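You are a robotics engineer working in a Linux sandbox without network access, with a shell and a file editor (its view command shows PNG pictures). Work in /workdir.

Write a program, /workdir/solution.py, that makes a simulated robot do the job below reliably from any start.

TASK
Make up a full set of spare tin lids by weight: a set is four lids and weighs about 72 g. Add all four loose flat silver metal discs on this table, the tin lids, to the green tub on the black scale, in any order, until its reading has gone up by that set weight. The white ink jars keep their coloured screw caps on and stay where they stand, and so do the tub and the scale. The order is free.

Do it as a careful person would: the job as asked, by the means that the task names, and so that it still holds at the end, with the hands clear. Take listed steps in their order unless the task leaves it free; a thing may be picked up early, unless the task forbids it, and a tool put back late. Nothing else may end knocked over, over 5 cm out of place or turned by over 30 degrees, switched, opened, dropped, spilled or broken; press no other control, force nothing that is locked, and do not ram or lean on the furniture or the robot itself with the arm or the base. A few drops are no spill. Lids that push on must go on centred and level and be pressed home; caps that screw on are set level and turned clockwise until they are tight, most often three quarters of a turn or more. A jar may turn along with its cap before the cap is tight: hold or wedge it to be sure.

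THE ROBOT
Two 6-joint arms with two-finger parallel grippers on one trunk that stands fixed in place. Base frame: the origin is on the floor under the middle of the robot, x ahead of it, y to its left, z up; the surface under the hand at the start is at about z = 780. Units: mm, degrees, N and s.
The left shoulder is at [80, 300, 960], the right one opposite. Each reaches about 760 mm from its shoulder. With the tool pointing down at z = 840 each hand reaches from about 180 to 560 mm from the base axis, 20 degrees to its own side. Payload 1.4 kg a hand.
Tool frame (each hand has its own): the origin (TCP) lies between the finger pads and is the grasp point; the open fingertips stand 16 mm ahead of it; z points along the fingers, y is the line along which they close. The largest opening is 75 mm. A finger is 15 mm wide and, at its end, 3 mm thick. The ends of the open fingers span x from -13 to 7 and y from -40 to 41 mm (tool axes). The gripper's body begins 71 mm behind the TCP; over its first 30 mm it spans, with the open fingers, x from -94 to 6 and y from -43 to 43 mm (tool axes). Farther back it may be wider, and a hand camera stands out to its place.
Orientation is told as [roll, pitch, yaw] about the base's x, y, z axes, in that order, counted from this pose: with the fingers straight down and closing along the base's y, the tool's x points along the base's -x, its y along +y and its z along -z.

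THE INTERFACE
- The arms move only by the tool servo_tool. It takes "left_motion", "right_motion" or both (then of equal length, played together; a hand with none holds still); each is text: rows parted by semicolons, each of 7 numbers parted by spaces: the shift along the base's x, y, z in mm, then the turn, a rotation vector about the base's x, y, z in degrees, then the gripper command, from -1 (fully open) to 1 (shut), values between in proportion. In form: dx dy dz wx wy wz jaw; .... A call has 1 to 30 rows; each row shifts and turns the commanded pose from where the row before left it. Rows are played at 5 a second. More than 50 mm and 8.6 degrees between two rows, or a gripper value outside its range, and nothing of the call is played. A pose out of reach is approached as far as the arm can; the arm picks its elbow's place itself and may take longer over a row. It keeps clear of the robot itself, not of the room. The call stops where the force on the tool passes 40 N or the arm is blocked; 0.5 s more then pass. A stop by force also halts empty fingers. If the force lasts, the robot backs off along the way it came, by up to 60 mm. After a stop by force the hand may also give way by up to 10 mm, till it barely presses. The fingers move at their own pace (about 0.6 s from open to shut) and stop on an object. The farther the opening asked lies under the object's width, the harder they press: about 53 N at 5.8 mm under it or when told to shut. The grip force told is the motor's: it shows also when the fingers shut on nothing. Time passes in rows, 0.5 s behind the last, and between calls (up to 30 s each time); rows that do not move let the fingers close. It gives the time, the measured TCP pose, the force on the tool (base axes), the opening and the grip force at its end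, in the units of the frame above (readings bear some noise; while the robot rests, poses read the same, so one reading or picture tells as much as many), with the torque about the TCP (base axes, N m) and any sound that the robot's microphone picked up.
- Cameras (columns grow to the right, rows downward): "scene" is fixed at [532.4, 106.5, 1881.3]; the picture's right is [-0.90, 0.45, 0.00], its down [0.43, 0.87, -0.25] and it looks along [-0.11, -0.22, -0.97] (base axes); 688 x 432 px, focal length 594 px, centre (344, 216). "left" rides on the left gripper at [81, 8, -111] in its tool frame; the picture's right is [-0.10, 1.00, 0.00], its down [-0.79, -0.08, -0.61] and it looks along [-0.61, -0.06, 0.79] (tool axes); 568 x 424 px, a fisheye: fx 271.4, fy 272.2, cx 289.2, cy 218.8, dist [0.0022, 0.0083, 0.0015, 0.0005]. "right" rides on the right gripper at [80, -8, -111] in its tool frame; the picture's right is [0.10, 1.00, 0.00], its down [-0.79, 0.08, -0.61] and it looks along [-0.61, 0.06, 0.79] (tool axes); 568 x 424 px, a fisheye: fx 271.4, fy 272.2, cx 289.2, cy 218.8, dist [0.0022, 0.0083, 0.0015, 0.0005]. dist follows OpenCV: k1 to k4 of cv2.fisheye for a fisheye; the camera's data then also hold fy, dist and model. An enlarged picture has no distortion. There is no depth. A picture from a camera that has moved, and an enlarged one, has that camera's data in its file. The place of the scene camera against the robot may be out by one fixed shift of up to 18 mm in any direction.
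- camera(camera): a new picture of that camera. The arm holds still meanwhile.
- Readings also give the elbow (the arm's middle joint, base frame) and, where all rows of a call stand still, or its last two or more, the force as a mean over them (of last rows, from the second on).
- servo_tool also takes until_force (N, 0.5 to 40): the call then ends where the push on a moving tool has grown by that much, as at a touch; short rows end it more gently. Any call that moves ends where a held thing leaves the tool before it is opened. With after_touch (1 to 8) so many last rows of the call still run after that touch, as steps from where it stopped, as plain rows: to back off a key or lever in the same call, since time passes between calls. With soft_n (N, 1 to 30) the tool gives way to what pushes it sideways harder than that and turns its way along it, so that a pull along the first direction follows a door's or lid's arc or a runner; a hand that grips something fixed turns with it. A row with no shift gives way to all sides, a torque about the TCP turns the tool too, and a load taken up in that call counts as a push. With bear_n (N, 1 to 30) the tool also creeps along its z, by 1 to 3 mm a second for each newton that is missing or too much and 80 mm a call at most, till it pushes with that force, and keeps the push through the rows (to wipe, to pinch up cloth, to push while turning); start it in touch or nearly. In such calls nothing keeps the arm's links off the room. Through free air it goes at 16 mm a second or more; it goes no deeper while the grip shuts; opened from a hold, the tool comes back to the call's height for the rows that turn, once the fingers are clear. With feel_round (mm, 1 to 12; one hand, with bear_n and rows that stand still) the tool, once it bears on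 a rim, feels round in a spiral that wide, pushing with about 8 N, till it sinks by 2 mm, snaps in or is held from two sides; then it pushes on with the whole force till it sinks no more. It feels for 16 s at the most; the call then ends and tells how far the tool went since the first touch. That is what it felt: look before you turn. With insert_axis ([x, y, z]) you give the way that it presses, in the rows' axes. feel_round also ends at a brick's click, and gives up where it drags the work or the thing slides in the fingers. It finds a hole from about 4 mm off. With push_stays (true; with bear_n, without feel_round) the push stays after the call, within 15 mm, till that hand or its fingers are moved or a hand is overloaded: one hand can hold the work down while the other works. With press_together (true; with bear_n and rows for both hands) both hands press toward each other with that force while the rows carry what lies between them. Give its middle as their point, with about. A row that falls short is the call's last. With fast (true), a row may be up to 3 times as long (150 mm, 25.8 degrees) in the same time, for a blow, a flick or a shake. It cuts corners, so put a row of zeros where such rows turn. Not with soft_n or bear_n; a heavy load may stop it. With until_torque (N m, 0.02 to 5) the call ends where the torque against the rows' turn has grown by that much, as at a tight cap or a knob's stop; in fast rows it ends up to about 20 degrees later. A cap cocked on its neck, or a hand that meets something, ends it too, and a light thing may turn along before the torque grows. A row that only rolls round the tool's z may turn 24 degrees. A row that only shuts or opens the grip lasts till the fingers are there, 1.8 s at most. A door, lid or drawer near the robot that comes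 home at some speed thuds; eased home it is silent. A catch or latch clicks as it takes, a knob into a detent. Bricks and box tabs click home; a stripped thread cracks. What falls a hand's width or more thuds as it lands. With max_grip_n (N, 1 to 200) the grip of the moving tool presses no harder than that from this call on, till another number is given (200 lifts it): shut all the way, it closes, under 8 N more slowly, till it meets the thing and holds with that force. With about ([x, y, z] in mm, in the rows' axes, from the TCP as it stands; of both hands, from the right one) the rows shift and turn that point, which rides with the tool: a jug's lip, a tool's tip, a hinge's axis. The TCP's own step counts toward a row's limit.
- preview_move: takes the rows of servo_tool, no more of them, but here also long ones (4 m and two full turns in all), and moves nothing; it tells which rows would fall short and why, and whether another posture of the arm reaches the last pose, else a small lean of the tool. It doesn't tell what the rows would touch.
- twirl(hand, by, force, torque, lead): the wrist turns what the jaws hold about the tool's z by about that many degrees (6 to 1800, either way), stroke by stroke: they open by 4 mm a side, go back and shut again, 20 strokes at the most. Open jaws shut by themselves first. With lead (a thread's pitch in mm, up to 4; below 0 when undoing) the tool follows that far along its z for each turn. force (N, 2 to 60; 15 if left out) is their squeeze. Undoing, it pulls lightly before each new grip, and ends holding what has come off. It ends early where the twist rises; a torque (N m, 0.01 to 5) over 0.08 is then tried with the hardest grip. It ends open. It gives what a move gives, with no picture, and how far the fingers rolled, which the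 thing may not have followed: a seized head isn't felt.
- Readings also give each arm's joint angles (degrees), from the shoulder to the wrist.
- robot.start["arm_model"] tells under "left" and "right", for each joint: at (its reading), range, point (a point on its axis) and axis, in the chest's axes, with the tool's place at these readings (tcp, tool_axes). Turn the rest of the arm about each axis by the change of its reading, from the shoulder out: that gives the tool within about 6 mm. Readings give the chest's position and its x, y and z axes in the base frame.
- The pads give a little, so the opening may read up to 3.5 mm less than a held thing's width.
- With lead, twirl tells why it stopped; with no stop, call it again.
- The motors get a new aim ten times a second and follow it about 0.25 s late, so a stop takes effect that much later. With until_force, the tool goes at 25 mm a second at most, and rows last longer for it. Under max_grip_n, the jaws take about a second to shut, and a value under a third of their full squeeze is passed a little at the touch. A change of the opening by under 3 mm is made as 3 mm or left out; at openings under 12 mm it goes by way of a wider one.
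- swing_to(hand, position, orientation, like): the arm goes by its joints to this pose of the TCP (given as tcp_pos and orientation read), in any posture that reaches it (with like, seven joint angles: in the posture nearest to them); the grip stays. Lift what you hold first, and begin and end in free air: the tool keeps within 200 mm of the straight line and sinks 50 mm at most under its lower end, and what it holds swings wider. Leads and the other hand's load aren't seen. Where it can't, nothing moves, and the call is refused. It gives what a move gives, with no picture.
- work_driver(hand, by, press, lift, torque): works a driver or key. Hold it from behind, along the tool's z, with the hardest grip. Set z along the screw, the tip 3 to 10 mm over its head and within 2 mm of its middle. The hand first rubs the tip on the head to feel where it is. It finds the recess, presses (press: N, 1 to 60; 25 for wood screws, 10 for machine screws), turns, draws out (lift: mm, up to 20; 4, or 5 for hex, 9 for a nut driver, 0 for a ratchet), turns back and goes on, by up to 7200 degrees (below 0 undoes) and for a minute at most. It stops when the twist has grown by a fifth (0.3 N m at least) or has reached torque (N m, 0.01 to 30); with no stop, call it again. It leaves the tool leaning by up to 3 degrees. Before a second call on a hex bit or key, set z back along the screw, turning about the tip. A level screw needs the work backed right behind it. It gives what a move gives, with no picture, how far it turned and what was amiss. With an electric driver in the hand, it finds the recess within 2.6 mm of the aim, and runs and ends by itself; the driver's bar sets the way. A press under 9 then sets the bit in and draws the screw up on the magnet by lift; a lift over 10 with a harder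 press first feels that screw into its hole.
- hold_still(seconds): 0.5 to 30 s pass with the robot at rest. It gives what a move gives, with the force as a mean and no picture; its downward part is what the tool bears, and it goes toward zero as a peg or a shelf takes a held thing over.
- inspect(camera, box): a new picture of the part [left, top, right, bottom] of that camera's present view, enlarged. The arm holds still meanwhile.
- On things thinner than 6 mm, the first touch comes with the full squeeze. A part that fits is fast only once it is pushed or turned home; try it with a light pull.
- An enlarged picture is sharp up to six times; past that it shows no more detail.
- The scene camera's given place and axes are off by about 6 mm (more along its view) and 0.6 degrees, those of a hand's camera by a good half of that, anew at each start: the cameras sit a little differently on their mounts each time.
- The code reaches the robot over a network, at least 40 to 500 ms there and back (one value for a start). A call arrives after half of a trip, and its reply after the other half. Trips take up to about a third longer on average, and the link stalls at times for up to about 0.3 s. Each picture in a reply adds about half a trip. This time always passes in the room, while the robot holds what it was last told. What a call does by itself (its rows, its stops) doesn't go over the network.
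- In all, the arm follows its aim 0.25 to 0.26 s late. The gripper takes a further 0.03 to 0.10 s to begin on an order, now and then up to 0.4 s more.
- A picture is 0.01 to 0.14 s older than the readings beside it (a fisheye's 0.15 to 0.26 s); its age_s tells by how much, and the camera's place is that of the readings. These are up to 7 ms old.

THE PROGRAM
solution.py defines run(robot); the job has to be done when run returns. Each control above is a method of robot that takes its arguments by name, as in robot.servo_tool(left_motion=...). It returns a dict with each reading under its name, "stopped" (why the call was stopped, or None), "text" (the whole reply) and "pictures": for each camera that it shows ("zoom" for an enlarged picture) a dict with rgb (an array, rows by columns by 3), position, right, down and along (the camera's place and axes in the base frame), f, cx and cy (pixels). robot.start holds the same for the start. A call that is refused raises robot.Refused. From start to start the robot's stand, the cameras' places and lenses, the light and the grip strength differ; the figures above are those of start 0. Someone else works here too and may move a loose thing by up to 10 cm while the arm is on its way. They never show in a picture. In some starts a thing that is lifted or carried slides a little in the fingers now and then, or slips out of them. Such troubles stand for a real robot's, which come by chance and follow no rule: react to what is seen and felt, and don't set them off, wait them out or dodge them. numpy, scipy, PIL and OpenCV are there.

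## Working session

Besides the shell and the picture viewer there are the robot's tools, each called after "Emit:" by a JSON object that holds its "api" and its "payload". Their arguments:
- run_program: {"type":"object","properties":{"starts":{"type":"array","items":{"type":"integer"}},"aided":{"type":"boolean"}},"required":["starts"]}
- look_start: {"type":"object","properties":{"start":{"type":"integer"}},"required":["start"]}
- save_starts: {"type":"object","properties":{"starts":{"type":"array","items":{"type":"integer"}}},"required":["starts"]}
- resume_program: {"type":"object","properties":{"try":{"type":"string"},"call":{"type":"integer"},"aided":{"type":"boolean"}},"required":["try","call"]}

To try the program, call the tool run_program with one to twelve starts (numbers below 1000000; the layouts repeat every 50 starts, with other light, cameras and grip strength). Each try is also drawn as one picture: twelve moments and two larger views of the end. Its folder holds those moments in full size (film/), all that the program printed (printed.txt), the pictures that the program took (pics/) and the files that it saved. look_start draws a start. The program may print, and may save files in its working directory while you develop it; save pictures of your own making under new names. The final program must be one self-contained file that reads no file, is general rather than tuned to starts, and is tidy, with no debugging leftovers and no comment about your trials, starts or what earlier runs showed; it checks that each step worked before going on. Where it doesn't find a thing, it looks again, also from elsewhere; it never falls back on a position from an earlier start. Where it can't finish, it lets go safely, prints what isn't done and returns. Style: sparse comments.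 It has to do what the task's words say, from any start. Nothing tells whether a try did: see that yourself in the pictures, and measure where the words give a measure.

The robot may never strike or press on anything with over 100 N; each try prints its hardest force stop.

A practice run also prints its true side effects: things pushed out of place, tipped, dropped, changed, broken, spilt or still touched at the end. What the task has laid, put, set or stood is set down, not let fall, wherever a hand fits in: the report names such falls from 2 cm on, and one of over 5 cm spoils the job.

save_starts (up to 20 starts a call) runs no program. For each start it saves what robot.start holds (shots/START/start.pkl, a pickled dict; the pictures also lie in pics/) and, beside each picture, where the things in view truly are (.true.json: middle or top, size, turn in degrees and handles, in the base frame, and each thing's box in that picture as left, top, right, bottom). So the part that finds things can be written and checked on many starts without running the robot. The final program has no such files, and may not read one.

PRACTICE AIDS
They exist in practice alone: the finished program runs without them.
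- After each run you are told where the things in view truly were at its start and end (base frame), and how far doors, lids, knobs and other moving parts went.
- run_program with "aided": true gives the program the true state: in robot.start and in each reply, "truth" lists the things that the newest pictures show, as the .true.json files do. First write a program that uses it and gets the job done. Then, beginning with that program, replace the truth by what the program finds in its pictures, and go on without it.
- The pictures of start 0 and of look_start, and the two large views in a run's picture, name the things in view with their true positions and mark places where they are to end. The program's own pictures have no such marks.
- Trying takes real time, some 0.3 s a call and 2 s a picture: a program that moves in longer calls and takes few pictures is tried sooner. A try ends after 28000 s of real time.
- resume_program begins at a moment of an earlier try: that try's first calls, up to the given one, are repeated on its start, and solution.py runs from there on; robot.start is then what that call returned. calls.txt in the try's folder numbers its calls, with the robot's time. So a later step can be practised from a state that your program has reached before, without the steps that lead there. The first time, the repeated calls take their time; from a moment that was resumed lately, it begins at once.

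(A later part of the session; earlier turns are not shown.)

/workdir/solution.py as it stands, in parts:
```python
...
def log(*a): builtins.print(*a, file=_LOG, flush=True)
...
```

```bash
cd /workdir && cat src/c_survey.py src/d_scale.py
```

```text
# ---------------------------------------------------------------- the table from above

@dataclass(eq=False)
class Thing:
    kind: str
    top: np.ndarray
    radius: float


class Overhead:
    """A picture redrawn as a map of one level plane: rows along x, columns along y."""

    def __init__(self, pic, centre, half, scale):
        self.corner = np.array([centre[0] - half[0], centre[1] - half[1], centre[2]], float)
        self.scale = scale
        rows, columns = np.mgrid[:int(2 * half[0] * scale), :int(2 * half[1] * scale)]
        self.rgb = sample(pic['rgb'].astype(np.float32), to_pixels(pic, self.place(rows, columns)))

    def place(self, row, column):
        return self.corner + np.stack([row, column, 0 * row], -1) / self.scale


def on_level(pic, point, z):
    """Where the line of sight through a point meets a level."""
    ray = point - pic['position']
    return pic['position'] + ray * (z - pic['position'][2]) / ray[2]


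def find_rings(pic, z, radii, least):
    """Round outlines on a level, as (clearness, middle, radius), the clearest first."""
    plan = Overhead(pic, [530, 0, z], (400, 640), 0.5)
    bins, pad = 12, int(max(radii) * plan.scale) + 1
    maps = [np.pad(m, pad) for m in edge_maps(cv2.GaussianBlur(plan.rgb, (0, 0), 0.6), bins)]
    height, width = plan.rgb.shape[:2]
    scores = []
    for radius in radii:
        total = 0
        for k in range(4 * bins):
            a = k * np.pi / (2 * bins)
            u, v = np.round(radius * plan.scale * np.array([np.cos(a), np.sin(a)])).astype(int) + pad
            total = total + maps[(k + 1) // 2 % bins][v:v + height, u:u + width]
        scores.append(total / (4 * bins))
    best, which = np.max(scores, 0), np.argmax(scores, 0)
    rings = []
    while best.max() > least and len(rings) < 30:
        v, u = np.unravel_index(best.argmax(), best.shape)
        rings.append((best[v, u], plan.place(v, u), radii[which[v, u]]))
        cv2.circle(best, (int(u), int(v)), int(0.6 * min(radii) * plan.scale), 0, -1)
    return rings


def colours_within(pic, middle, radius):
    points = np.vstack([arc(r * radius, 0, 16)[:, :3] for r in (0.2, 0.45, 0.7)])
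    return sample(pic['rgb'].astype(np.float32), to_pixels(pic, middle + points)[None])[0]


def silver_share(rgb):
    return float(np.mean((np.ptp(rgb, axis=-1) < 0.22 * rgb.max(-1)) & (rgb.max(-1) > 85)))


def greenness(rgb):
    return (rgb[..., 1] - np.maximum(rgb[..., 0], rgb[..., 2])) / (rgb[..., 1] + 15)


def find_tub(pic):
    for _, middle, _ in find_rings(pic, RIM_Z, np.arange(66, 74, 2), 0.35):
        wall = sample(pic['rgb'].astype(np.float32), to_pixels(pic, middle + arc(60, 0, 36)[:, :3])[None])
        if np.mean(greenness(wall) > 0.12) > 0.6:
            return Thing('tub', middle, TUB_RADIUS)
    return None


def find_round_things(pic, tub):
    """Lids, and the other round things that a hand has to keep clear of."""
    level = CAP_Z + LID_THICK
    things = []
    for _, middle, radius in find_rings(pic, level, np.arange(34, 55, 1.0), 0.52):
        if tub and apart(middle, tub.top) < TUB_RADIUS:
            continue
        if any(apart(middle, on_level(pic, t.top, level)) < 0.75 * t.radius for t in things):
            continue
        if radius > 48 and silver_share(colours_within(pic, middle, radius)) > 0.8:
            things.append(Thing('lid', middle, LID_RADIUS))
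        else:
            things.append(Thing('pot', on_level(pic, middle, CAP_Z), max(radius, JAR_RADIUS)))
    return things


# ---------------------------------------------------------------- the scale's display

def flat_grey(pic, centre, axes, half, scale):
    """A plane drawn with the x of its axes upward, and where each of its pixels lies."""
    rows, columns = np.mgrid[:int(2 * half[0] * scale), :int(2 * half[1] * scale)] / scale
    places = centre + (half[0] - rows)[..., None] * axes[:, 0] + (half[1] - columns)[..., None] * axes[:, 1]
    return sample(pic['rgb'].astype(np.float32), to_pixels(pic, places)).mean(2), places


def find_display(pic, foot, normal, reach=190):
    """Middle and axes of the pale window near the tub's foot; its figures stand upright toward the tub."""
    grey, places = flat_grey(pic, foot, heading_frame(0, normal), (reach, reach), 1)
    filled = cv2.morphologyEx(grey, cv2.MORPH_CLOSE, cv2.getStructuringElement(cv2.MORPH_ELLIPSE, (7, 7)))
    found = []
    for level in np.geomspace(40, 245, 16):
        for outline in cv2.findContours(np.uint8(filled > level), cv2.RETR_LIST, cv2.CHAIN_APPROX_SIMPLE)[0]:
            box = cv2.minAreaRect(outline)
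            misfit = np.abs(np.sort(box[1]) / DISPLAY_SIZE - 1).max()
            if misfit < 0.22 and cv2.contourArea(outline) > 0.8 * np.prod(box[1]):
                corners = sample(places.astype(np.float32), cv2.boxPoints(box)[None])[0].astype(float)
                along = max(corners[1] - corners[0], corners[2] - corners[1], key=np.linalg.norm)
                across = np.cross(normal, along)
                middle = corners.mean(0)
                found.append((misfit, middle, across if across @ (foot - middle) > 0 else -across))
    if not found:
        return None
    _, middle, upright = min(found, key=lambda f: f[0])
    return middle, frame_about(normal, upright)


def glyph_pattern(mask):
    x, y, width, height = cv2.boundingRect(np.uint8(mask))
    pattern = cv2.resize(np.float32(mask[y:y + height, x:x + width]), (12, 18), interpolation=cv2.INTER_AREA)
    pattern = cv2.GaussianBlur(pattern, (0, 0), 0.8).ravel()
    return unit(pattern - pattern.mean())


def digit_patterns():
    patterns = []
    for strokes in DIGIT_STROKES:
        sheet = np.zeros((130, 110), np.uint8)
        for stroke in strokes.split(','):
            points = [[25 + 10 * int(p[0]), 20 + 10 * int(p[1])] for p in stroke.split()]
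            cv2.polylines(sheet, [np.array(points)], False, 1, 18)
        patterns.append(glyph_pattern(sheet))
    return np.array(patterns)


def read_display(pic, middle, axes):
    """The grams shown, or None where the figures are not clear."""
    grey, _ = flat_grey(pic, middle, axes, 0.46 * DISPLAY_SIZE, 5)
    grey = cv2.GaussianBlur(grey, (0, 0), 1.2)
    ink = cv2.morphologyEx(grey, cv2.MORPH_BLACKHAT, np.ones((25, 25)))
    if np.percentile(ink, 92) < 12:
        return None
    _, labels, boxes, _ = cv2.connectedComponentsWithStats(np.uint8(ink > 0.55 * np.percentile(ink, 92)))
    glyphs = [k for k in np.argsort(boxes[:, 0]) if k and boxes[k, 3] > 0.45 * len(grey)]
    if len(glyphs) < 2:
        return None
    *figures, gram = glyphs
    hangs_lower = boxes[gram, 1] > boxes[figures, 1].max() + 0.15 * boxes[gram, 3]
    set_apart = boxes[gram, 0] - boxes[figures[-1], 0] - boxes[figures[-1], 2] > 0.3 * boxes[gram, 3]
    centred = abs(boxes[figures[0], 0] + boxes[gram, 0] + boxes[gram, 2] - grey.shape[1]) < 0.12 * grey.shape[1]
    likeness = np.array([glyph_pattern(labels == k) for k in figures]) @ digit_patterns().T
    if not (hangs_lower and set_apart and centred) or likeness.max(1).min() < 0.65:
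        return None
    return int(''.join(map(str, likeness.argmax(1))))
```

```bash
cd /workdir && cat src/e_arm.py src/f_plan.py
```

```text
# ---------------------------------------------------------------- the arms

def hand_points(gap):
    """Points on the fingers, the gripper's body and its camera, in tool axes."""
    points = []
    for z in (16, *range(10, -61, -7)):
        back = np.interp(z, [-52, -45, -35, 16], [-94, -70, -52, -4])
        thick = np.interp(z, [-52, -40, -24, -9, 16], [31, 21, 13, 7, 2.7])
        points += [(x, side * (gap / 2 + thick), z) for x in np.linspace(back, 7, 4) for side in (-1, 1)]
    ring = arc(1, 0, 10)[:, :2]
    points += [(x, y, z) for x in np.linspace(-94, 7, 6) for y in np.linspace(-43, 43, 5) for z in (-62, -85)]
    points += [(-44 + 32 * c, 32 * s, z) for c, s in ring for z in range(-100, -220, -25)]
    points += [(x, y, -118) for x in range(-10, 80, 15) for y in (-10, 10)]
    points += [(84 + 20 * c, y, -114 + 20 * s) for c, s in ring for y in (-26, 0, 26)]
    return np.array(points, float)


def lid_points(middle):
    """Points on the rim of a held lid, in tool axes."""
    ring = arc(LID_RADIUS, 0, 36)[:, [0, 2, 1]]
    return np.vstack([middle + ring + [0, side * LID_THICK / 2, 0] for side in (-1, 1)])


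def placed(points, tcp, axes):
    return tcp[..., None, :] + points @ np.swapaxes(axes, -1, -2)


class Chain:
    """The joints of one arm, worked out for many poses at a time."""

    def __init__(self, start, side):
        model = {name: np.array(value) for name, value in start['arm_model'][side].items()}
        chest, chest_axes = np.array(start['chest position']), np.array(start['chest axes'])
        self.moving = np.ptp(model['range'], axis=1) > 0
        self.at = model['at'][self.moving]
        self.low, self.high = model['range'][self.moving].T
        self.points = chest + model['point'][self.moving] @ chest_axes
        self.lines = unit(model['axis'][self.moving] @ chest_axes)
        self.tcp = chest + model['tcp'] @ chest_axes
        self.axes = Rotation.from_matrix((model['tool_axes'] @ chest_axes).T).as_matrix()

    def forward(self, joints):
        """TCPs, tool axes, and how both change with each joint."""
        rotation, shift = np.eye(3)[None].repeat(len(joints), 0), 0
        points, lines = [], []
        for point, line, angles in zip(self.points, self.lines, np.radians(joints - self.at).T):
            points.append(rotation @ point + shift)
            lines.append(rotation @ line)
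            rotation = rotation @ Rotation.from_rotvec(np.outer(angles, line)).as_matrix()
            shift = points[-1] - rotation @ point
        tcps = rotation @ self.tcp + shift
        slopes = [np.c_[np.cross(line, tcps - point), 200 * line] for point, line in zip(points, lines)]
        return tcps, rotation @ self.axes, np.stack(slopes, 2)

    def solve(self, tcps, axes):
        """Joint angles, and the degrees left to the nearest limit (below 0: out of reach)."""
        joints = self.at[None].repeat(len(tcps), 0)
        for _ in range(30):
            at, now, slopes = self.forward(joints)
            miss = np.c_[tcps - at, 200 * Rotation.from_matrix(axes @ now.swapaxes(1, 2)).as_rotvec()]
            back = slopes.swapaxes(1, 2)
            step = np.degrees(np.linalg.solve(back @ slopes + 30 * np.eye(6), back @ miss[..., None]))[..., 0]
            step /= np.maximum(1, np.abs(step).max(1, keepdims=True) / 25)
            joints = np.clip(joints + step, self.low, self.high)
        spare = np.minimum(joints - self.low, self.high - joints)
        spare[:, 2] = np.minimum(spare[:, 2], 0.5 * (joints[:, 2] - 10))
        miss = np.linalg.norm(miss, axis=1)
        return joints, np.where(miss < 1, spare.min(1), -miss)


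class Arm:
    def __init__(self, robot, side):
        self.robot, self.side = robot, side
        self.chain = Chain(robot.start, side)
        self.base = self.chain.points[0]
        self.jaw = -1
        self.camera_error = np.zeros(3)
        self.held = None
        self.note(robot.start)

    def note(self, reply):
        self.tcp = np.array(reply[f'{self.side}_tcp_pos'])
        self.axes = Rotation.from_euler('xyz', reply[f'{self.side}_orientation'], degrees=True).as_matrix() @ TOOL_DOWN
        self.joints = np.array(reply[f'{self.side}_joint angles'])[self.chain.moving]
        self.gap = reply[f'{self.side}_finger_gap']

    def play(self, rows, **options):
        for first in range(0, len(rows), 30):
            text = ';'.join(' '.join(f'{v:.3f}' for v in (*row, self.jaw)) for row in rows[first:first + 30])
            reply = self.robot.servo_tool(**{f'{self.side}_motion': text}, **options)
            self.note(reply)
            if reply['stopped']:
                raise Setback(f'the {self.side} arm was stopped: {reply["stopped"]}')

    def follow(self, poses, step=35):
        rows, tcp, axes = [], self.tcp, self.axes
        for next_tcp, next_axes in poses:
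            row = np.r_[next_tcp - tcp, turn_between(axes, next_axes)]
            count = int(max(np.linalg.norm(row[:3]) / step, np.linalg.norm(row[3:]) / 7)) + 1
            rows += [row / count] * count
            tcp, axes = next_tcp, next_axes
        self.play(rows + [np.zeros(6)])

    def shift(self, by, step=35):
        self.follow([(self.tcp + by, self.axes)], step)

    def settle(self, tcp, axes, within, step=15, tries=4):
        """Goes to a pose, then makes up what the soft joints have left of the way."""
        self.follow([(tcp, axes)], step)
        for _ in range(tries):
            if np.linalg.norm(tcp - self.tcp) > within:
                self.shift(0.85 * (tcp - self.tcp), step)
        if np.linalg.norm(tcp - self.tcp) > within + 5:
            raise Setback(f'the {self.side} hand did not get to its place')

    def lowest(self, tcps, axes):
        points = hand_points(FULL_GAP if self.held is None else LID_THICK)
        if self.held is not None:
            points = np.vstack([points, lid_points(self.held)])
        return placed(points, tcps, axes)[..., 2].min(-1)

    def travel(self, tcp, axes):
        """Goes by even turns of the joints, with the hand and its load above all that stands on the table."""
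        joints, spare = self.chain.solve(tcp[None], axes[None])
        if spare[0] < 0:
            raise Setback(f'a place is out of the {self.side} arm\'s reach')
        rise = TRAVEL_Z - self.lowest(self.tcp, self.axes)
        if rise > 8:
            self.shift((rise + 8) * UP)
        count = int(np.abs(joints[0] - self.joints).max() / 4.5) + 2
        tcps, turns, _ = self.chain.forward(np.linspace(self.joints, joints[0], count)[1:])
        tcps[:, 2] += np.maximum(0, TRAVEL_Z - self.lowest(tcps, turns))
        self.follow(zip(tcps, turns), 45)
        if np.linalg.norm(tcps[-1] - self.tcp) > 35:
            raise Setback(f'the {self.side} hand did not get to its place')

    def set_gap(self, gap):
        """The jaws follow with the next move."""
        self.jaw = 1 - 2 * gap / FULL_GAP

    def work_jaws(self, gap, force=200):
        self.set_gap(gap)
        self.play(np.zeros((2, 6)), max_grip_n=force)

    def has_lid(self):
        return self.jaw == 1 and LID_THICK - 5 < self.gap < LID_THICK + 7

    def back_off(self):
        if self.lowest(self.tcp, self.axes) < RIM_Z:
            self.shift(-35 * self.axes[:, 2], 10)

    def park(self, pitch=45, roll=0):
        outward = turn(0, 0, 50 * np.sign(self.base[1]))
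        tcp = np.r_[(self.base + 350 * outward[:, 0])[:2], TRAVEL_Z + 110]
        self.travel(tcp, outward @ attitude(pitch, roll))

    def look(self):
        pic = self.robot.camera(camera=self.side)['pictures'][self.side]
        return dict(pic, position=pic['position'] - self.axes @ self.camera_error)

    def calibrate(self):
        """Finds the fingertips in the hand's own picture, and so how its camera sits."""
        fits = []
        for pitch, roll in ((25, 0), (25, 60), (25, -60), (50, 0)):
            self.park(pitch, roll)
            fits.append(fit_fingers(self.look(), self.tcp, self.axes, self.gap))
            if fits[-1][0] > 0.84:
                break
        best = max(support for support, _ in fits)
        if best > 0.5:
            self.camera_error = np.mean([error for support, error in fits if support > best - 0.06], 0)


# ---------------------------------------------------------------- grips and ways into the tub

@dataclass
class Grip:
    heading: float
    pitch: float
    roll: float

    def pose(self, top, normal, gap=GRIP_GAP):
        """The lower fingertip goes under the lid's overhang, up to the cap."""
        frame = heading_frame(self.heading, normal)
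        axes = frame @ attitude(self.pitch, self.roll)
        lower_tip = top - (CAP_RADIUS + 1.5) * frame[:, 0] - (LID_THICK + 8) * normal
        return lower_tip + gap / 2 * upper_side(axes) - axes @ FINGERTIP, axes


@dataclass
class Slant:
    heading: float
    pitch: float
    roll: float
    skew: float
    foot: float

    def pose(self, rim, normal, held, depth):
        """The held lid leans toward the hand, its lower edge so deep in the tub and beyond its middle."""
        frame = heading_frame(self.heading, normal)
        straight = frame @ attitude(self.pitch, self.roll)
        axes = straight @ turn(0, -self.skew, 0)
        foot = rim + self.foot * frame[:, 0] - depth * normal
        middle = foot - LID_RADIUS * straight[:, 2] + LID_THICK / 2 * upper_side(straight)
        return middle - axes @ held, axes

    def slope(self, normal):
        return heading_frame(self.heading, normal) @ attitude(self.pitch, self.roll)[:, 2]

    def way_out(self, normal):
        """The shift that takes the lid 1 mm higher on its way out of the tub."""
        way = 0.6 * normal - self.slope(normal)
        return way / (way @ normal)


def upper_side(axes):
    return axes[:, 1] * np.sign(axes[2, 1])


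def off_corner(beside, above):
    """The least distance of some points from an upright wall with a level top; below 0 inside."""
    return np.where(np.minimum(beside, above) > 0, np.hypot(beside, above), np.maximum(beside, above)).min(-1)


def room_among(things, points):
    room = points[..., 2].min(-1) - TABLE_Z
    for thing in things:
        d = points - thing.top
        room = np.minimum(room, off_corner(np.hypot(d[..., 0], d[..., 1]) - thing.radius, d[..., 2]))
    return room


def room_in_tub(rim, points):
    d = points - rim
    wall = np.interp(d[..., 2], [-TUB_DEPTH, 0], [TUB_FLOOR_RADIUS, TUB_RADIUS - 3])
    return off_corner(wall - np.hypot(d[..., 0], d[..., 1]), d[..., 2])


def stack_poses(poses):
    return tuple(np.array(part) for part in zip(*poses))


def plan_grip(arm, lid, things, rolls, shun=()):
    """The grip on a lid that leaves the hand and the joints most room, with its merit."""
    radial = bearing(lid.top - arm.base)
    grips = [Grip(radial + swing, pitch, roll)
             for swing in range(-75, 76, 5) for pitch in (22, 26) for roll in rolls]
    tcps, axes = stack_poses(g.pose(lid.top, UP) for g in grips)
    before = tcps - STAND_OFF * axes[..., 2]
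    others = [t for t in things if t is not lid]
    room = np.min([room_among(others, placed(hand_points(GRIP_GAP), p, axes)) for p in (tcps, before)], 0)
    spare = np.min([arm.chain.solve(p, axes)[1] for p in (tcps, before, before + LOOK_HEIGHT * UP)], 0)
    merit = np.minimum(room, 17) + np.minimum(spare, 16) - 5 * np.maximum(0, 8 - room) - 5 * np.maximum(0, 6 - spare)
    merit -= [0.2 * abs(g.heading - radial) + 0.8 * (g.pitch - 22)
              + 12 * sum(s.roll == g.roll and abs(s.heading - g.heading) < 12 for s in shun) for g in grips]
    merit[(room < 0) | (spare < 2)] = -np.inf
    return merit.max() - 0.03 * max(0, apart(lid.top, arm.base) - 500), grips[merit.argmax()]


def plan_slant(arm, rim, roll, held, depth):
    """The flattest way to lower a held lid that leaves room to the tub's wall, with its merit."""
    radial = bearing(rim - arm.base)
    slants = [Slant(radial + swing, pitch, roll, skew, foot) for swing in (-12, 0, 12)
              for pitch in range(46, 73, 3) for skew in (0, 5, 10, 15) for foot in (30, 34, 38)]
    tcps, axes = stack_poses(s.pose(rim, UP, held, depth) for s in slants)
    out = np.array([s.way_out(UP) for s in slants])
    points = np.vstack([hand_points(RELEASE_GAP), lid_points(held)])
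    room = np.min([room_in_tub(rim, placed(points, tcps + rise * out, axes)) for rise in (0, 30, 60)], 0)
    spare = np.min([arm.chain.solve(tcps + rise * out, axes)[1] for rise in (0, depth + TRAVEL_Z - RIM_Z)], 0)
    merit = 3 * np.minimum(room, 8) + np.minimum(spare, 20)
    merit -= [0.25 * (s.pitch - 46) + 0.4 * (38 - s.foot) + 0.05 * (s.skew + abs(s.heading - radial)) for s in slants]
    merit[(room < 1) | (spare < 3)] = -np.inf
    return merit.max(), slants[merit.argmax()]
```

```bash
cd /workdir && cat src/g_job.py src/z_dev.py; cat dev.py summ.py show.py mkres.py
```

```text
# ---------------------------------------------------------------- the job

def zoom_on(robot, camera, pic, point, half):
    u, v = to_pixels(pic, point)
    span = half * pic['f'] / np.linalg.norm(point - pic['position'])
    height, width = pic['rgb'].shape[:2]
    box = np.clip([u - span, v - span, u + span, v + span], 0, [width, height] * 2)
    return robot.inspect(camera=camera, box=[int(b) for b in box])['pictures']['zoom']


class Job:
    def __init__(self, robot):
        self.robot = robot
        self.arms = [Arm(robot, 'right'), Arm(robot, 'left')]
        self.tub = None
        self.things = []
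        self.count = 0

    def survey(self):
        pic = self.robot.camera(camera='scene')['pictures']['scene']
        self.tub = find_tub(pic) or self.tub
        if self.tub is None:
            raise Setback('the tub is not in sight')
        self.things = [self.tub] + find_round_things(pic, self.tub)
        zoom_on(self.robot, 'scene', pic, self.tub.top + [-104, 0, -109], 55)

    def depth(self):
        return TUB_DEPTH - LID_THICK * self.count

    def choose(self):
        plans = []
        for arm in self.arms:
            reach, _ = plan_slant(arm, self.tub.top, 90, USUAL_HOLD, self.depth())
            for lid in self.things:
                if lid.kind == 'lid':
                    merit, grip = plan_grip(arm, lid, self.things, (90, -90))
                    plans.append((merit + reach, arm, lid, grip))
        plans = [p for p in plans if np.isfinite(p[0])]
        if not plans:
            raise Setback('no lid is in sight and reach')
        return max(plans, key=lambda p: p[0])[1:]

    def sight_lid(self, arm, top, normal, reach, depth, tilt):
        support, top, normal = fit_lid(arm.look(), top, reach, depth, tilt, normal=normal)
        if support < 0.38:
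            raise Setback('the lid is not where it was')
        return top, normal

    def pick(self, arm, lid, grip):
        tcp, axes = grip.pose(lid.top, UP)
        arm.set_gap(GRIP_GAP)
        arm.travel(tcp - STAND_OFF * axes[:, 2] + LOOK_HEIGHT * UP, axes)
        top, normal = self.sight_lid(arm, lid.top, UP, 45, 35, 7)
        tcp, axes = grip.pose(top, normal, arm.gap)
        arm.follow([(tcp - (STAND_OFF + 6) * axes[:, 2] + rise * UP, axes) for rise in (50, 6)], 20)
        top, normal = self.sight_lid(arm, top, normal, 14, 14, 3)
        tcp, axes = grip.pose(top, normal, arm.gap)
        arm.settle(tcp - 18 * axes[:, 2], axes, 2)
        top, normal = self.sight_lid(arm, top, normal, 6, 6, 3)
        arm.settle(*grip.pose(top, normal, arm.gap), 1.2, 8)
        arm.work_jaws(0, 20)
        if not arm.has_lid():
            raise Setback('the fingers missed the lid')
        arm.held = USUAL_HOLD
        arm.shift(40 * UP, 8)
        arm.work_jaws(0, 60)
        arm.shift(60 * UP)
        arm.look()
        if not arm.has_lid():
            raise Setback('the lid slipped out')

    def sight_tub(self, arm, rim, normal, reach, depth, tilt):
        support, rim, normal = fit_tub(arm.look(), rim, reach, depth, tilt, normal=normal)
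        if support < 0.45:
            raise Setback('the tub is not where it was')
        return rim, normal

    def put(self, arm, roll):
        depth = self.depth()
        _, slant = plan_slant(arm, self.tub.top, roll, arm.held, depth)
        tcp, axes = slant.pose(self.tub.top, UP, arm.held, depth)
        arm.travel(tcp + (depth + TRAVEL_Z - RIM_Z) * slant.way_out(UP), axes)
        rim, normal = self.sight_tub(arm, self.tub.top, UP, 45, 35, 7)
        tcp, axes = slant.pose(rim, normal, arm.held, depth)
        out = slant.way_out(normal)
        for height in (depth + 5, 50):
            arm.follow([(tcp + height * out, axes)], 20)
        rim, normal = self.sight_tub(arm, rim, normal, 10, 10, 3)
        if not arm.has_lid():
            raise Setback('the lid slipped out')
        tcp, axes = slant.pose(rim, normal, arm.held, depth)
        for height in (30, 15, 4, 3):
            if (arm.tcp - tcp) @ normal > height + 2:
                arm.follow([(tcp + height * out, axes)], 6)
        log('    let go', arm.tcp - tcp)
        arm.work_jaws(RELEASE_GAP)
        arm.held = None
        self.count += 1
        arm.shift(-25 * slant.slope(normal), 5)
        arm.shift((depth - 10) * out, 20)
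        arm.look()

    def clear(self, arm):
        arm.held = None
        if arm.jaw == 1:
            arm.work_jaws(RELEASE_GAP)
        arm.back_off()
        arm.park()

    def do(self):
        for arm in self.arms:
            arm.calibrate()
        for _ in range(7):
            arm = None
            try:
                self.survey()
                if self.count == SET_LIDS:
                    return
                arm, lid, grip = self.choose()
                self.pick(arm, lid, grip)
                self.put(arm, grip.roll)
            except Setback as setback:
                print(setback)
            if arm:
                self.clear(arm)


def run(robot):
    Job(robot).do()


# ======== DEV ONLY
import builtins, functools, time as _time
np.set_printoptions(precision=1, suppress=True, linewidth=220)
_LOG = open('log.txt', 'w')
_N = [0]
def log(*a): builtins.print(*a, file=_LOG, flush=True)
def print(*a):
    builtins.print(*a); log('PRINT', *a)
def _fmt(x):
    if isinstance(x, (float, np.floating)): return f'{x:.2f}'
    if isinstance(x, np.ndarray):
        if x.shape == (3,) and abs(np.linalg.norm(x) - 1) < 1e-6: return 'n' + str(np.degrees(x[:2]))
        return str(x) if x.size < 8 else '.'
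    if isinstance(x, (tuple, list)): return '(' + ', '.join(map(_fmt, x)) + ')'
    if isinstance(x, Arm): return x.side
    if isinstance(x, dict): return 'pic'
    if hasattr(x, '__dataclass_fields__'): return type(x).__name__ + _fmt([getattr(x, k) for k in x.__dataclass_fields__])
    return str(x)
def _trace(name):
    f = globals().get(name)
    if f is None: return
    def g(*a, **k):
        r = f(*a, **k); log('   ', name, '->', _fmt(r)); return r
    globals()[name] = g
for _n in ('fit_lid', 'fit_tub', 'fit_fingers', 'find_tub', 'find_round_things', 'plan_slant', 'fit_held', 'read_display'): _trace(_n)
def _method(cls, name):
    f = getattr(cls, name, None)
    if f is None: return
    def g(self, *a, **k):
        log('>>', name, _fmt(a)); r = f(self, *a, **k)
        if r is not None: log('<<', name, _fmt(r))
        return r
    setattr(cls, name, g)
for _n in ('pick', 'put', 'survey', 'clear', 'weigh', 'rescue'): _method(Job, _n)
_settle = Arm.settle
def _s(self, tcp, axes, *a, **k):
    try: _settle(self, tcp, axes, *a, **k)
    finally: log('    settled', self.tcp - tcp, turn_between(axes, self.axes))
Arm.settle = _s
class Spy:
    def __init__(s, robot): s._r = robot; s.start = robot.start; s.Refused = robot.Refused; s.last = {}; s.npic = 0
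    def __getattr__(s, name):
        f = getattr(s._r, name)
        def g(**k):
            r = f(**k); _N[0] += 1
            side = 'left' if 'left_motion' in k or k.get('camera') == 'left' else 'right'
            if name == 'servo_tool':
                log(f'  [{_N[0]}] t{r["time"]:.1f}', side, np.array(r[side + '_tcp_pos']), 'gap', r[side + '_finger_gap'], 'F', np.array(r[side + '_contact_force']), 'q', np.array(r[side + '_joint angles']).round()[[0,1,3,4,5,6]], r['stopped'] or '', *[(x, r[x]) for x in r if x not in s.start and x != 'truth' and 'allow' not in x and 'mean' not in x])
            else:
                s.npic += 1
                log(f'  [{_N[0]}]', name, k.get('camera', k), 'pic', s.npic)
            for t in r.get('truth', []):
                if t['name'] in ('tin lid', 'green tub') or 'jar' in t['name']:
                    key = (t['name'], tuple(t['centre']), t['tilt'])
                    if key not in s.last: s.last[key] = 1; log('        T', *key)
            return r
        return g
_run = run
def run(robot):
    t0 = _time.process_time()
    try: _run(Spy(robot)); log('cpu', _time.process_time() - t0)
    except BaseException:
        import traceback; log(traceback.format_exc()); raise
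import json,pickle,glob,time,sys
for f in sorted(glob.glob('src/[a-y]_*.py')): exec(compile(open(f).read(),f,'exec'))
np.set_printoptions(precision=1,suppress=True,linewidth=200)
from show import montage
def loadpic(f):
    c={k:(np.array(v) if isinstance(v,list) else v) for k,v in json.load(open(f[:-4]+'.json')).items()}
    c['rgb']=cv2.imread(f)[:,:,::-1].copy(); return c
def draw(pic,shape,centre,axes,half=70,scale=3.5):
    v=View(pic,centre,half,scale); im=np.clip(v.rgb[:,:,::-1],0,255).astype(np.uint8).copy()
    for u in v.outline(shape,centre,axes)[0]: cv2.circle(im,tuple((u*16).astype(int)),20,(0,0,255),-1,cv2.LINE_AA,4)
    return im
def drawlid(pic,c,n,**k):
    ax=frame_about(n,pic['position']-c); el=np.degrees(np.arcsin(unit(pic['position']-c)@n))
    return draw(pic,lid_outline(el,72),c,ax,**k)

import re
def looks(pattern,what):
    out=[]
    for d in sorted(glob.glob('runs/'+pattern)):
        fs=[f for f in sorted(glob.glob(d+'/pics/*.png')) if not f.split('/')[-1].startswith('000_')]
        k=None
        for l in open(d+'/log.txt'):
            m=re.search(r' pic (\d+)',l)
            if m: k=int(m.group(1))-1
            if what+' ->' in l:
                out.append((fs[k],[float(x) for x in re.findall(r'-?\d+\.?\d*(?:e[-+]?\d+)?',l.split('->')[1])]))
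    return out
def pics_after(pattern,marker,before=False):
    out=[]
    for d in sorted(glob.glob('runs/'+pattern)):
        fs=[f for f in sorted(glob.glob(d+'/pics/*.png')) if not f.split('/')[-1].startswith('000_')]
        k=None; want=False
        for l in open(d+'/log.txt'):
            m=re.search(r' pic (\d+)',l)
            if m:
                k=int(m.group(1))-1
                if want: out.append(fs[k]); want=False
            if marker in l:
                if before: out.append(fs[k])
                else: want=True
    return out
def tool_of(pic,side):
    sg=1 if side=='left' else -1
    C=np.array([[-0.10*sg,1,0],[-0.79,-0.08*sg,-0.61],[-0.61,-0.06*sg,0.79]]).T
    C=Rotation.from_matrix(C).as_matrix()
    W=np.c_[pic['right'],pic['down'],pic['along']]
    A=W@C.T
    return pic['position']-A@[80.5,8*sg,-111],A
import sys,glob,re,numpy as np
np.set_printoptions(precision=1,suppress=True,linewidth=200)
for d in sorted(glob.glob('runs/'+sys.argv[1]+'*')):
    L=open(d+'/log.txt').read().split('\n')
    sup=lambda w:[float(re.search(r'\(([\d.]+)',l).group(1)) for l in L if w+' ->' in l and 'None' not in l] or [0]
    drops=[];last=None;k=0
    for l in L:
        m=re.search(r'T tin lid \(([^)]*)\) (\d+)',l)
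        if m and int(m.group(2))>30: last=(eval(m.group(1))[2],int(m.group(2)))
        if 'let go' in l and last:
            a=np.radians(last[1]); drops.append(round(last[0]-50*np.sin(a)-5.5*np.cos(a)-801.5-11*k)); k+=1
    g=[float(x) for l in L for x in re.findall(r' gap ([\d.]+)',l)]
    print(d[5:],'lid',min(sup('fit_lid')),'tub',min(sup('fit_tub')),'fing',sup('fit_fingers'),'foot',*drops,[l[6:] for l in L if l.startswith('PRINT')],'TRACEBACK' if any('Traceback' in l for l in L) else '')
import sys,glob,cv2,numpy as np
def montage(fs,out='m0.png',h=480,cols=3):
    ims=[cv2.imread(f) if isinstance(f,str) else f for f in fs]
    ims=[cv2.resize(i,(int(i.shape[1]*h/i.shape[0]),h),interpolation=cv2.INTER_AREA) for i in ims]
    for i,f in zip(ims,fs):
        if isinstance(f,str): cv2.putText(i,f.split('/')[-1][:-4],(4,16),0,0.55,(0,255,255),1)
    rows=[np.hstack(ims[i:i+cols]) for i in range(0,len(ims),cols)]
    W=max(r.shape[1] for r in rows)
    cv2.imwrite(out,np.vstack([np.pad(r,((0,0),(0,W-r.shape[1]),(0,0))) for r in rows]))
if __name__=='__main__':
    d=sys.argv[1]
    if d=='last': d=sorted(glob.glob('runs/*'))[-1]
    else: d=sorted(glob.glob(f'runs/{d}*'))[-1]
    fs=[]
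    for p in sys.argv[4:]: fs+=sorted(glob.glob(f'{d}/pics/{p}*.png')+glob.glob(f'{d}/{p}*.png'))
    print(d,len(fs)); montage(fs,h=int(sys.argv[2]),cols=int(sys.argv[3]))
import sys,lib0
s=lib0.start(int(sys.argv[1]))
print("\n_MODEL=",repr({k:s[k] for k in ('arm_model','chest position','chest axes')}))
print('''_run2=run
def run(robot):
    robot.start.update(_MODEL); _run2(robot)
''')
```

```bash
cd /workdir && cat > build.sh <<'EOF'
#!/bin/bash
cd /workdir
if [ "$1" = final ]; then cat src/[a-y]_*.py | grep -v '^ *log(' > solution.py; else cat src/[a-z]_*.py $1 > solution.py; fi
python3 -m py_compile solution.py && wc -l solution.py
EOF
./build.sh final; cat x2.py; cat lib0.py | head -40
```

```text
854 solution.py

def _do(self):
    arm=self.arms[1]; arm.camera_error=np.array([-1.6,-6.3,2.0])
    top=np.array([450,240,791.]); n=UP
    def pose(top,n,back,h,pitch=90):
        F=heading_frame(-10,n); A=F@attitude(pitch,0)
        tip=top+F[:,0]*back+n*(h-11)
        return tip-A@[6.5,0,16],A
    p,A=pose(top,n,33,150,70); arm.travel(p,A)
    top,n=self.sight_lid(arm,top,n,45,35,7)
    p,A=pose(top,n,40,30); arm.follow([(p,A)])
    top,n=self.sight_lid(arm,top,n,10,10,3)
    p,A=pose(top,n,40,14); arm.settle(p,A,1.5)
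    p,A=pose(top,n,40,2); arm.settle(p,A,1.5,6)
    arm.look()
    p,A=pose(top,n,28,2); arm.follow([(p,A)],3)
    arm.look()
    arm.work_jaws(0,15); arm.look()
    arm.shift(40*UP,8); arm.look()
    arm.work_jaws(0,50); arm.shift(20*UP,8); arm.look()
Job.do=_do
import json,pickle,glob,numpy as np,cv2
def things(s):
    out=[]
    for c in ('scene','left','right'):
        for t in json.load(open(f'shots/{s}/pics/000_{c}.true.json'))['things']:
            if not any(o['name']==t['name'] and o['centre']==t['centre'] for o in out): out.append(t)
    return out
def start(s): return pickle.load(open(f'shots/{s}/start.pkl','rb'))
```

Emit:
{"api": "run_program", "payload": {"starts": [24,25,26,27]}}

```text
start 24: the program ran to its end; ended at 246 s after 142 calls; force stops 0; side effects: none; picture: runs/019_start24/film.png
truly, at the start (base frame, mm): tin lid middle [440.0, 150.0, 892.0], turned -90.0 degrees; green tub middle [568.0, -50.0, 853.0], turned -90.0 degrees; tin lid middle [440.0, -250.0, 892.0], turned -90.0 degrees; tin lid middle [590.0, 100.0, 892.0], turned -90.0 degrees; tin lid middle [590.0, -250.0, 892.0], turned -90.0 degrees; lid middle [440.0, -250.0, 878.0], turned -90.0 degrees; lid middle [440.0, 150.0, 878.0], turned -90.0 degrees; blue ink jar middle [440.0, -250.0, 831.0], turned -90.0 degrees; red ink jar middle [440.0, 150.0, 831.0], turned -90.0 degrees; red ink pot middle [615.0, 335.0, 828.0], turned -10.0 degrees; ink scale tare button middle [464.0, -105.0, 799.0], slid to -0.0 (shut 0.0, open 2.0); lid middle [590.0, 100.0, 878.0], turned -90.0 degrees; yellow ink jar middle [590.0, 100.0, 831.0], turned -90.0 degrees; lid middle [590.0, -250.0, 878.0], turned -90.0 degrees; black rag middle [634.0, 450.0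, 789.0], its own corners [[565.0, 398.0, 780.0], [700.0, 392.0, 780.0], [706.0, 516.0, 780.0], [552.0, 514.0, 784.0]], 74% lying open; green ink jar middle [590.0, -250.0, 831.0], turned -90.0 degrees
truly, at the end (base frame, mm): tin lid middle [565.0, -47.0, 807.0], turned -128.0 degrees; green tub middle [568.0, -50.0, 853.0], turned -90.0 degrees; tin lid middle [573.0, -49.0, 818.0], turned -81.0 degrees; tin lid middle [572.0, -51.0, 840.0], turned -74.0 degrees; tin lid middle [576.0, -49.0, 829.0], turned -96.0 degrees; lid middle [440.0, -250.0, 878.0], turned -90.0 degrees; blue ink jar middle [440.0, -250.0, 831.0], turned -90.0 degrees
truly, parts that move: ink scale tare button slides from 0 (shut) to 2 (open) mm: -0 at the start, -0 to -0 on the way, -0 at the end

start 25: the program ran to its end; ended at 192 s after 131 calls; force stops 0; side effects: none; picture: runs/019_start25/film.png
truly, at the start (base frame, mm): tin lid middle [490.0, 100.0, 892.0], turned -90.0 degrees; green tub middle [618.0, -100.0, 853.0], turned -90.0 degrees; tin lid middle [490.0, -300.0, 892.0], turned -90.0 degrees; tin lid middle [640.0, 50.0, 892.0], turned -90.0 degrees; tin lid middle [640.0, -300.0, 892.0], turned -90.0 degrees; lid middle [490.0, -300.0, 878.0], turned -90.0 degrees; blue ink jar middle [490.0, -300.0, 831.0], turned -90.0 degrees; ink scale tare button middle [514.0, -155.0, 799.0], slid to -0.0 (shut 0.0, open 2.0); lid middle [490.0, 100.0, 878.0], turned -90.0 degrees; red ink jar middle [490.0, 100.0, 831.0], turned -90.0 degrees; lid middle [640.0, -300.0, 878.0], turned -90.0 degrees; green ink jar middle [640.0, -300.0, 831.0], turned -90.0 degrees; red ink pot middle [665.0, 285.0, 828.0], turned -10.0 degrees; ink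 scale middle [600.0, -100.0, 789.0], turned -90.0 degrees; black rag middle [684.0, 400.0, 789.0], its own corners [[615.0, 348.0, 780.0], [750.0, 342.0, 780.0], [756.0, 466.0, 780.0], [602.0, 464.0, 784.0]], 74% lying open; lid middle [640.0, 50.0, 878.0], turned -90.0 degrees
truly, at the end (base frame, mm): green tub middle [619.0, -100.0, 853.0], turned -90.0 degrees; tin lid middle [618.0, -107.0, 840.0], turned -64.0 degrees; tin lid middle [625.0, -102.0, 829.0], turned -104.0 degrees; lid middle [490.0, -300.0, 878.0], turned -90.0 degrees; blue ink jar middle [490.0, -300.0, 831.0], turned -90.0 degrees
truly, parts that move: ink scale tare button slides from 0 (shut) to 2 (open) mm: -0 at the start, -0 to -0 on the way, -0 at the end

start 26: the program ran to its end; ended at 209 s after 136 calls; force stops 0; side effects: none; picture: runs/019_start26/film.png
truly, at the start (base frame, mm): tin lid middle [440.0, 100.0, 892.0], turned -90.0 degrees; green tub middle [568.0, -100.0, 853.0], turned -90.0 degrees; tin lid middle [440.0, -300.0, 892.0], turned -90.0 degrees; tin lid middle [590.0, 50.0, 892.0], turned -90.0 degrees; tin lid middle [590.0, -300.0, 892.0], turned -90.0 degrees; lid middle [440.0, -300.0, 878.0], turned -90.0 degrees; blue ink jar middle [440.0, -300.0, 831.0], turned -90.0 degrees; lid middle [440.0, 100.0, 878.0], turned -90.0 degrees; red ink jar middle [440.0, 100.0, 831.0], turned -90.0 degrees; ink scale tare button middle [464.0, -155.0, 799.0], slid to -0.0 (shut 0.0, open 2.0); red ink pot middle [615.0, 285.0, 828.0], turned -10.0 degrees; black rag middle [634.0, 400.0, 789.0], its own corners [[565.0, 348.0, 780.0], [700.0, 342.0, 780.0], [706.0, 466.0, 780.0], [552.0, 464.0, 784.0]], 74% lying open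; lid middle [590.0, -300.0, 878.0], turned -90.0 degrees; green ink jar middle [590.0, -300.0, 831.0], turned -90.0 degrees; lid middle [590.0, 50.0, 878.0], turned -90.0 degrees; yellow ink jar middle [590.0, 50.0, 831.0], turned -90.0 degrees
truly, at the end (base frame, mm): green tub middle [579.0, -98.0, 853.0], turned -90.0 degrees; tin lid middle [575.0, -104.0, 818.0], turned -32.0 degrees; tin lid middle [580.0, -89.0, 840.0], turned -74.0 degrees; tin lid middle [585.0, -99.0, 829.0], turned -106.0 degrees; lid middle [440.0, -300.0, 878.0], turned -90.0 degrees; blue ink jar middle [440.0, -300.0, 831.0], turned -90.0 degrees; lid middle [590.0, -300.0, 878.0], turned -90.0 degrees
truly, parts that move: ink scale tare button slides from 0 (shut) to 2 (open) mm: -0 at the start, -0 to -0 on the way, -0 at the end

start 27: the program ran to its end; ended at 229 s after 136 calls; force stops 0; side effects: none; picture: runs/019_start27/film.png
truly, at the start (base frame, mm): tin lid middle [440.0, 200.0, 892.0], turned -90.0 degrees; green tub middle [568.0, 0.0, 853.0], turned -90.0 degrees; tin lid middle [440.0, -200.0, 892.0], turned -90.0 degrees; tin lid middle [590.0, 150.0, 892.0], turned -90.0 degrees; tin lid middle [590.0, -200.0, 892.0], turned -90.0 degrees; lid middle [440.0, -200.0, 878.0], turned -90.0 degrees; lid middle [440.0, 200.0, 878.0], turned -90.0 degrees; blue ink jar middle [440.0, -200.0, 831.0], turned -90.0 degrees; red ink jar middle [440.0, 200.0, 831.0], turned -90.0 degrees; lid middle [590.0, -200.0, 878.0], turned -90.0 degrees; green ink jar middle [590.0, -200.0, 831.0], turned -90.0 degrees; red ink pot middle [615.0, 385.0, 828.0], turned -10.0 degrees; lid middle [590.0, 150.0, 878.0], turned -90.0 degrees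; yellow ink jar middle [590.0, 150.0, 831.0], turned -90.0 degrees; ink scale tare button middle [464.0, -55.0, 799.0], slid to -0.0 (shut 0.0, open 2.0); black rag middle [634.0, 500.0, 789.0], its own corners [[565.0, 448.0, 780.0], [700.0, 442.0, 780.0], [706.0, 566.0, 780.0], [552.0, 564.0, 784.0]], 74% lying open
truly, at the end (base frame, mm): green tub middle [568.0, 0.0, 853.0], turned -90.0 degrees; tin lid middle [568.0, -6.0, 807.0], turned -84.0 degrees; tin lid middle [565.0, -5.0, 840.0], turned -69.0 degrees; tin lid middle [572.0, 3.0, 829.0], turned -89.0 degrees; lid middle [440.0, -200.0, 878.0], turned -90.0 degrees; lid middle [440.0, 200.0, 878.0], turned -90.0 degrees; red ink pot middle [615.0, 385.0, 828.0], turned -10.0 degrees; black rag middle [634.0, 500.0, 789.0], its own corners [[565.0, 448.0, 780.0], [700.0, 442.0, 780.0], [706.0, 566.0, 780.0], [552.0, 564.0, 784.0]], 74% lying open
truly, parts that move: ink scale tare button slides from 0 (shut) to 2 (open) mm: -0 at the start, -0 to -0 on the way, -0 at the end
```

```bash
cd /workdir && ./build.sh
```

```text
920 solution.py
```

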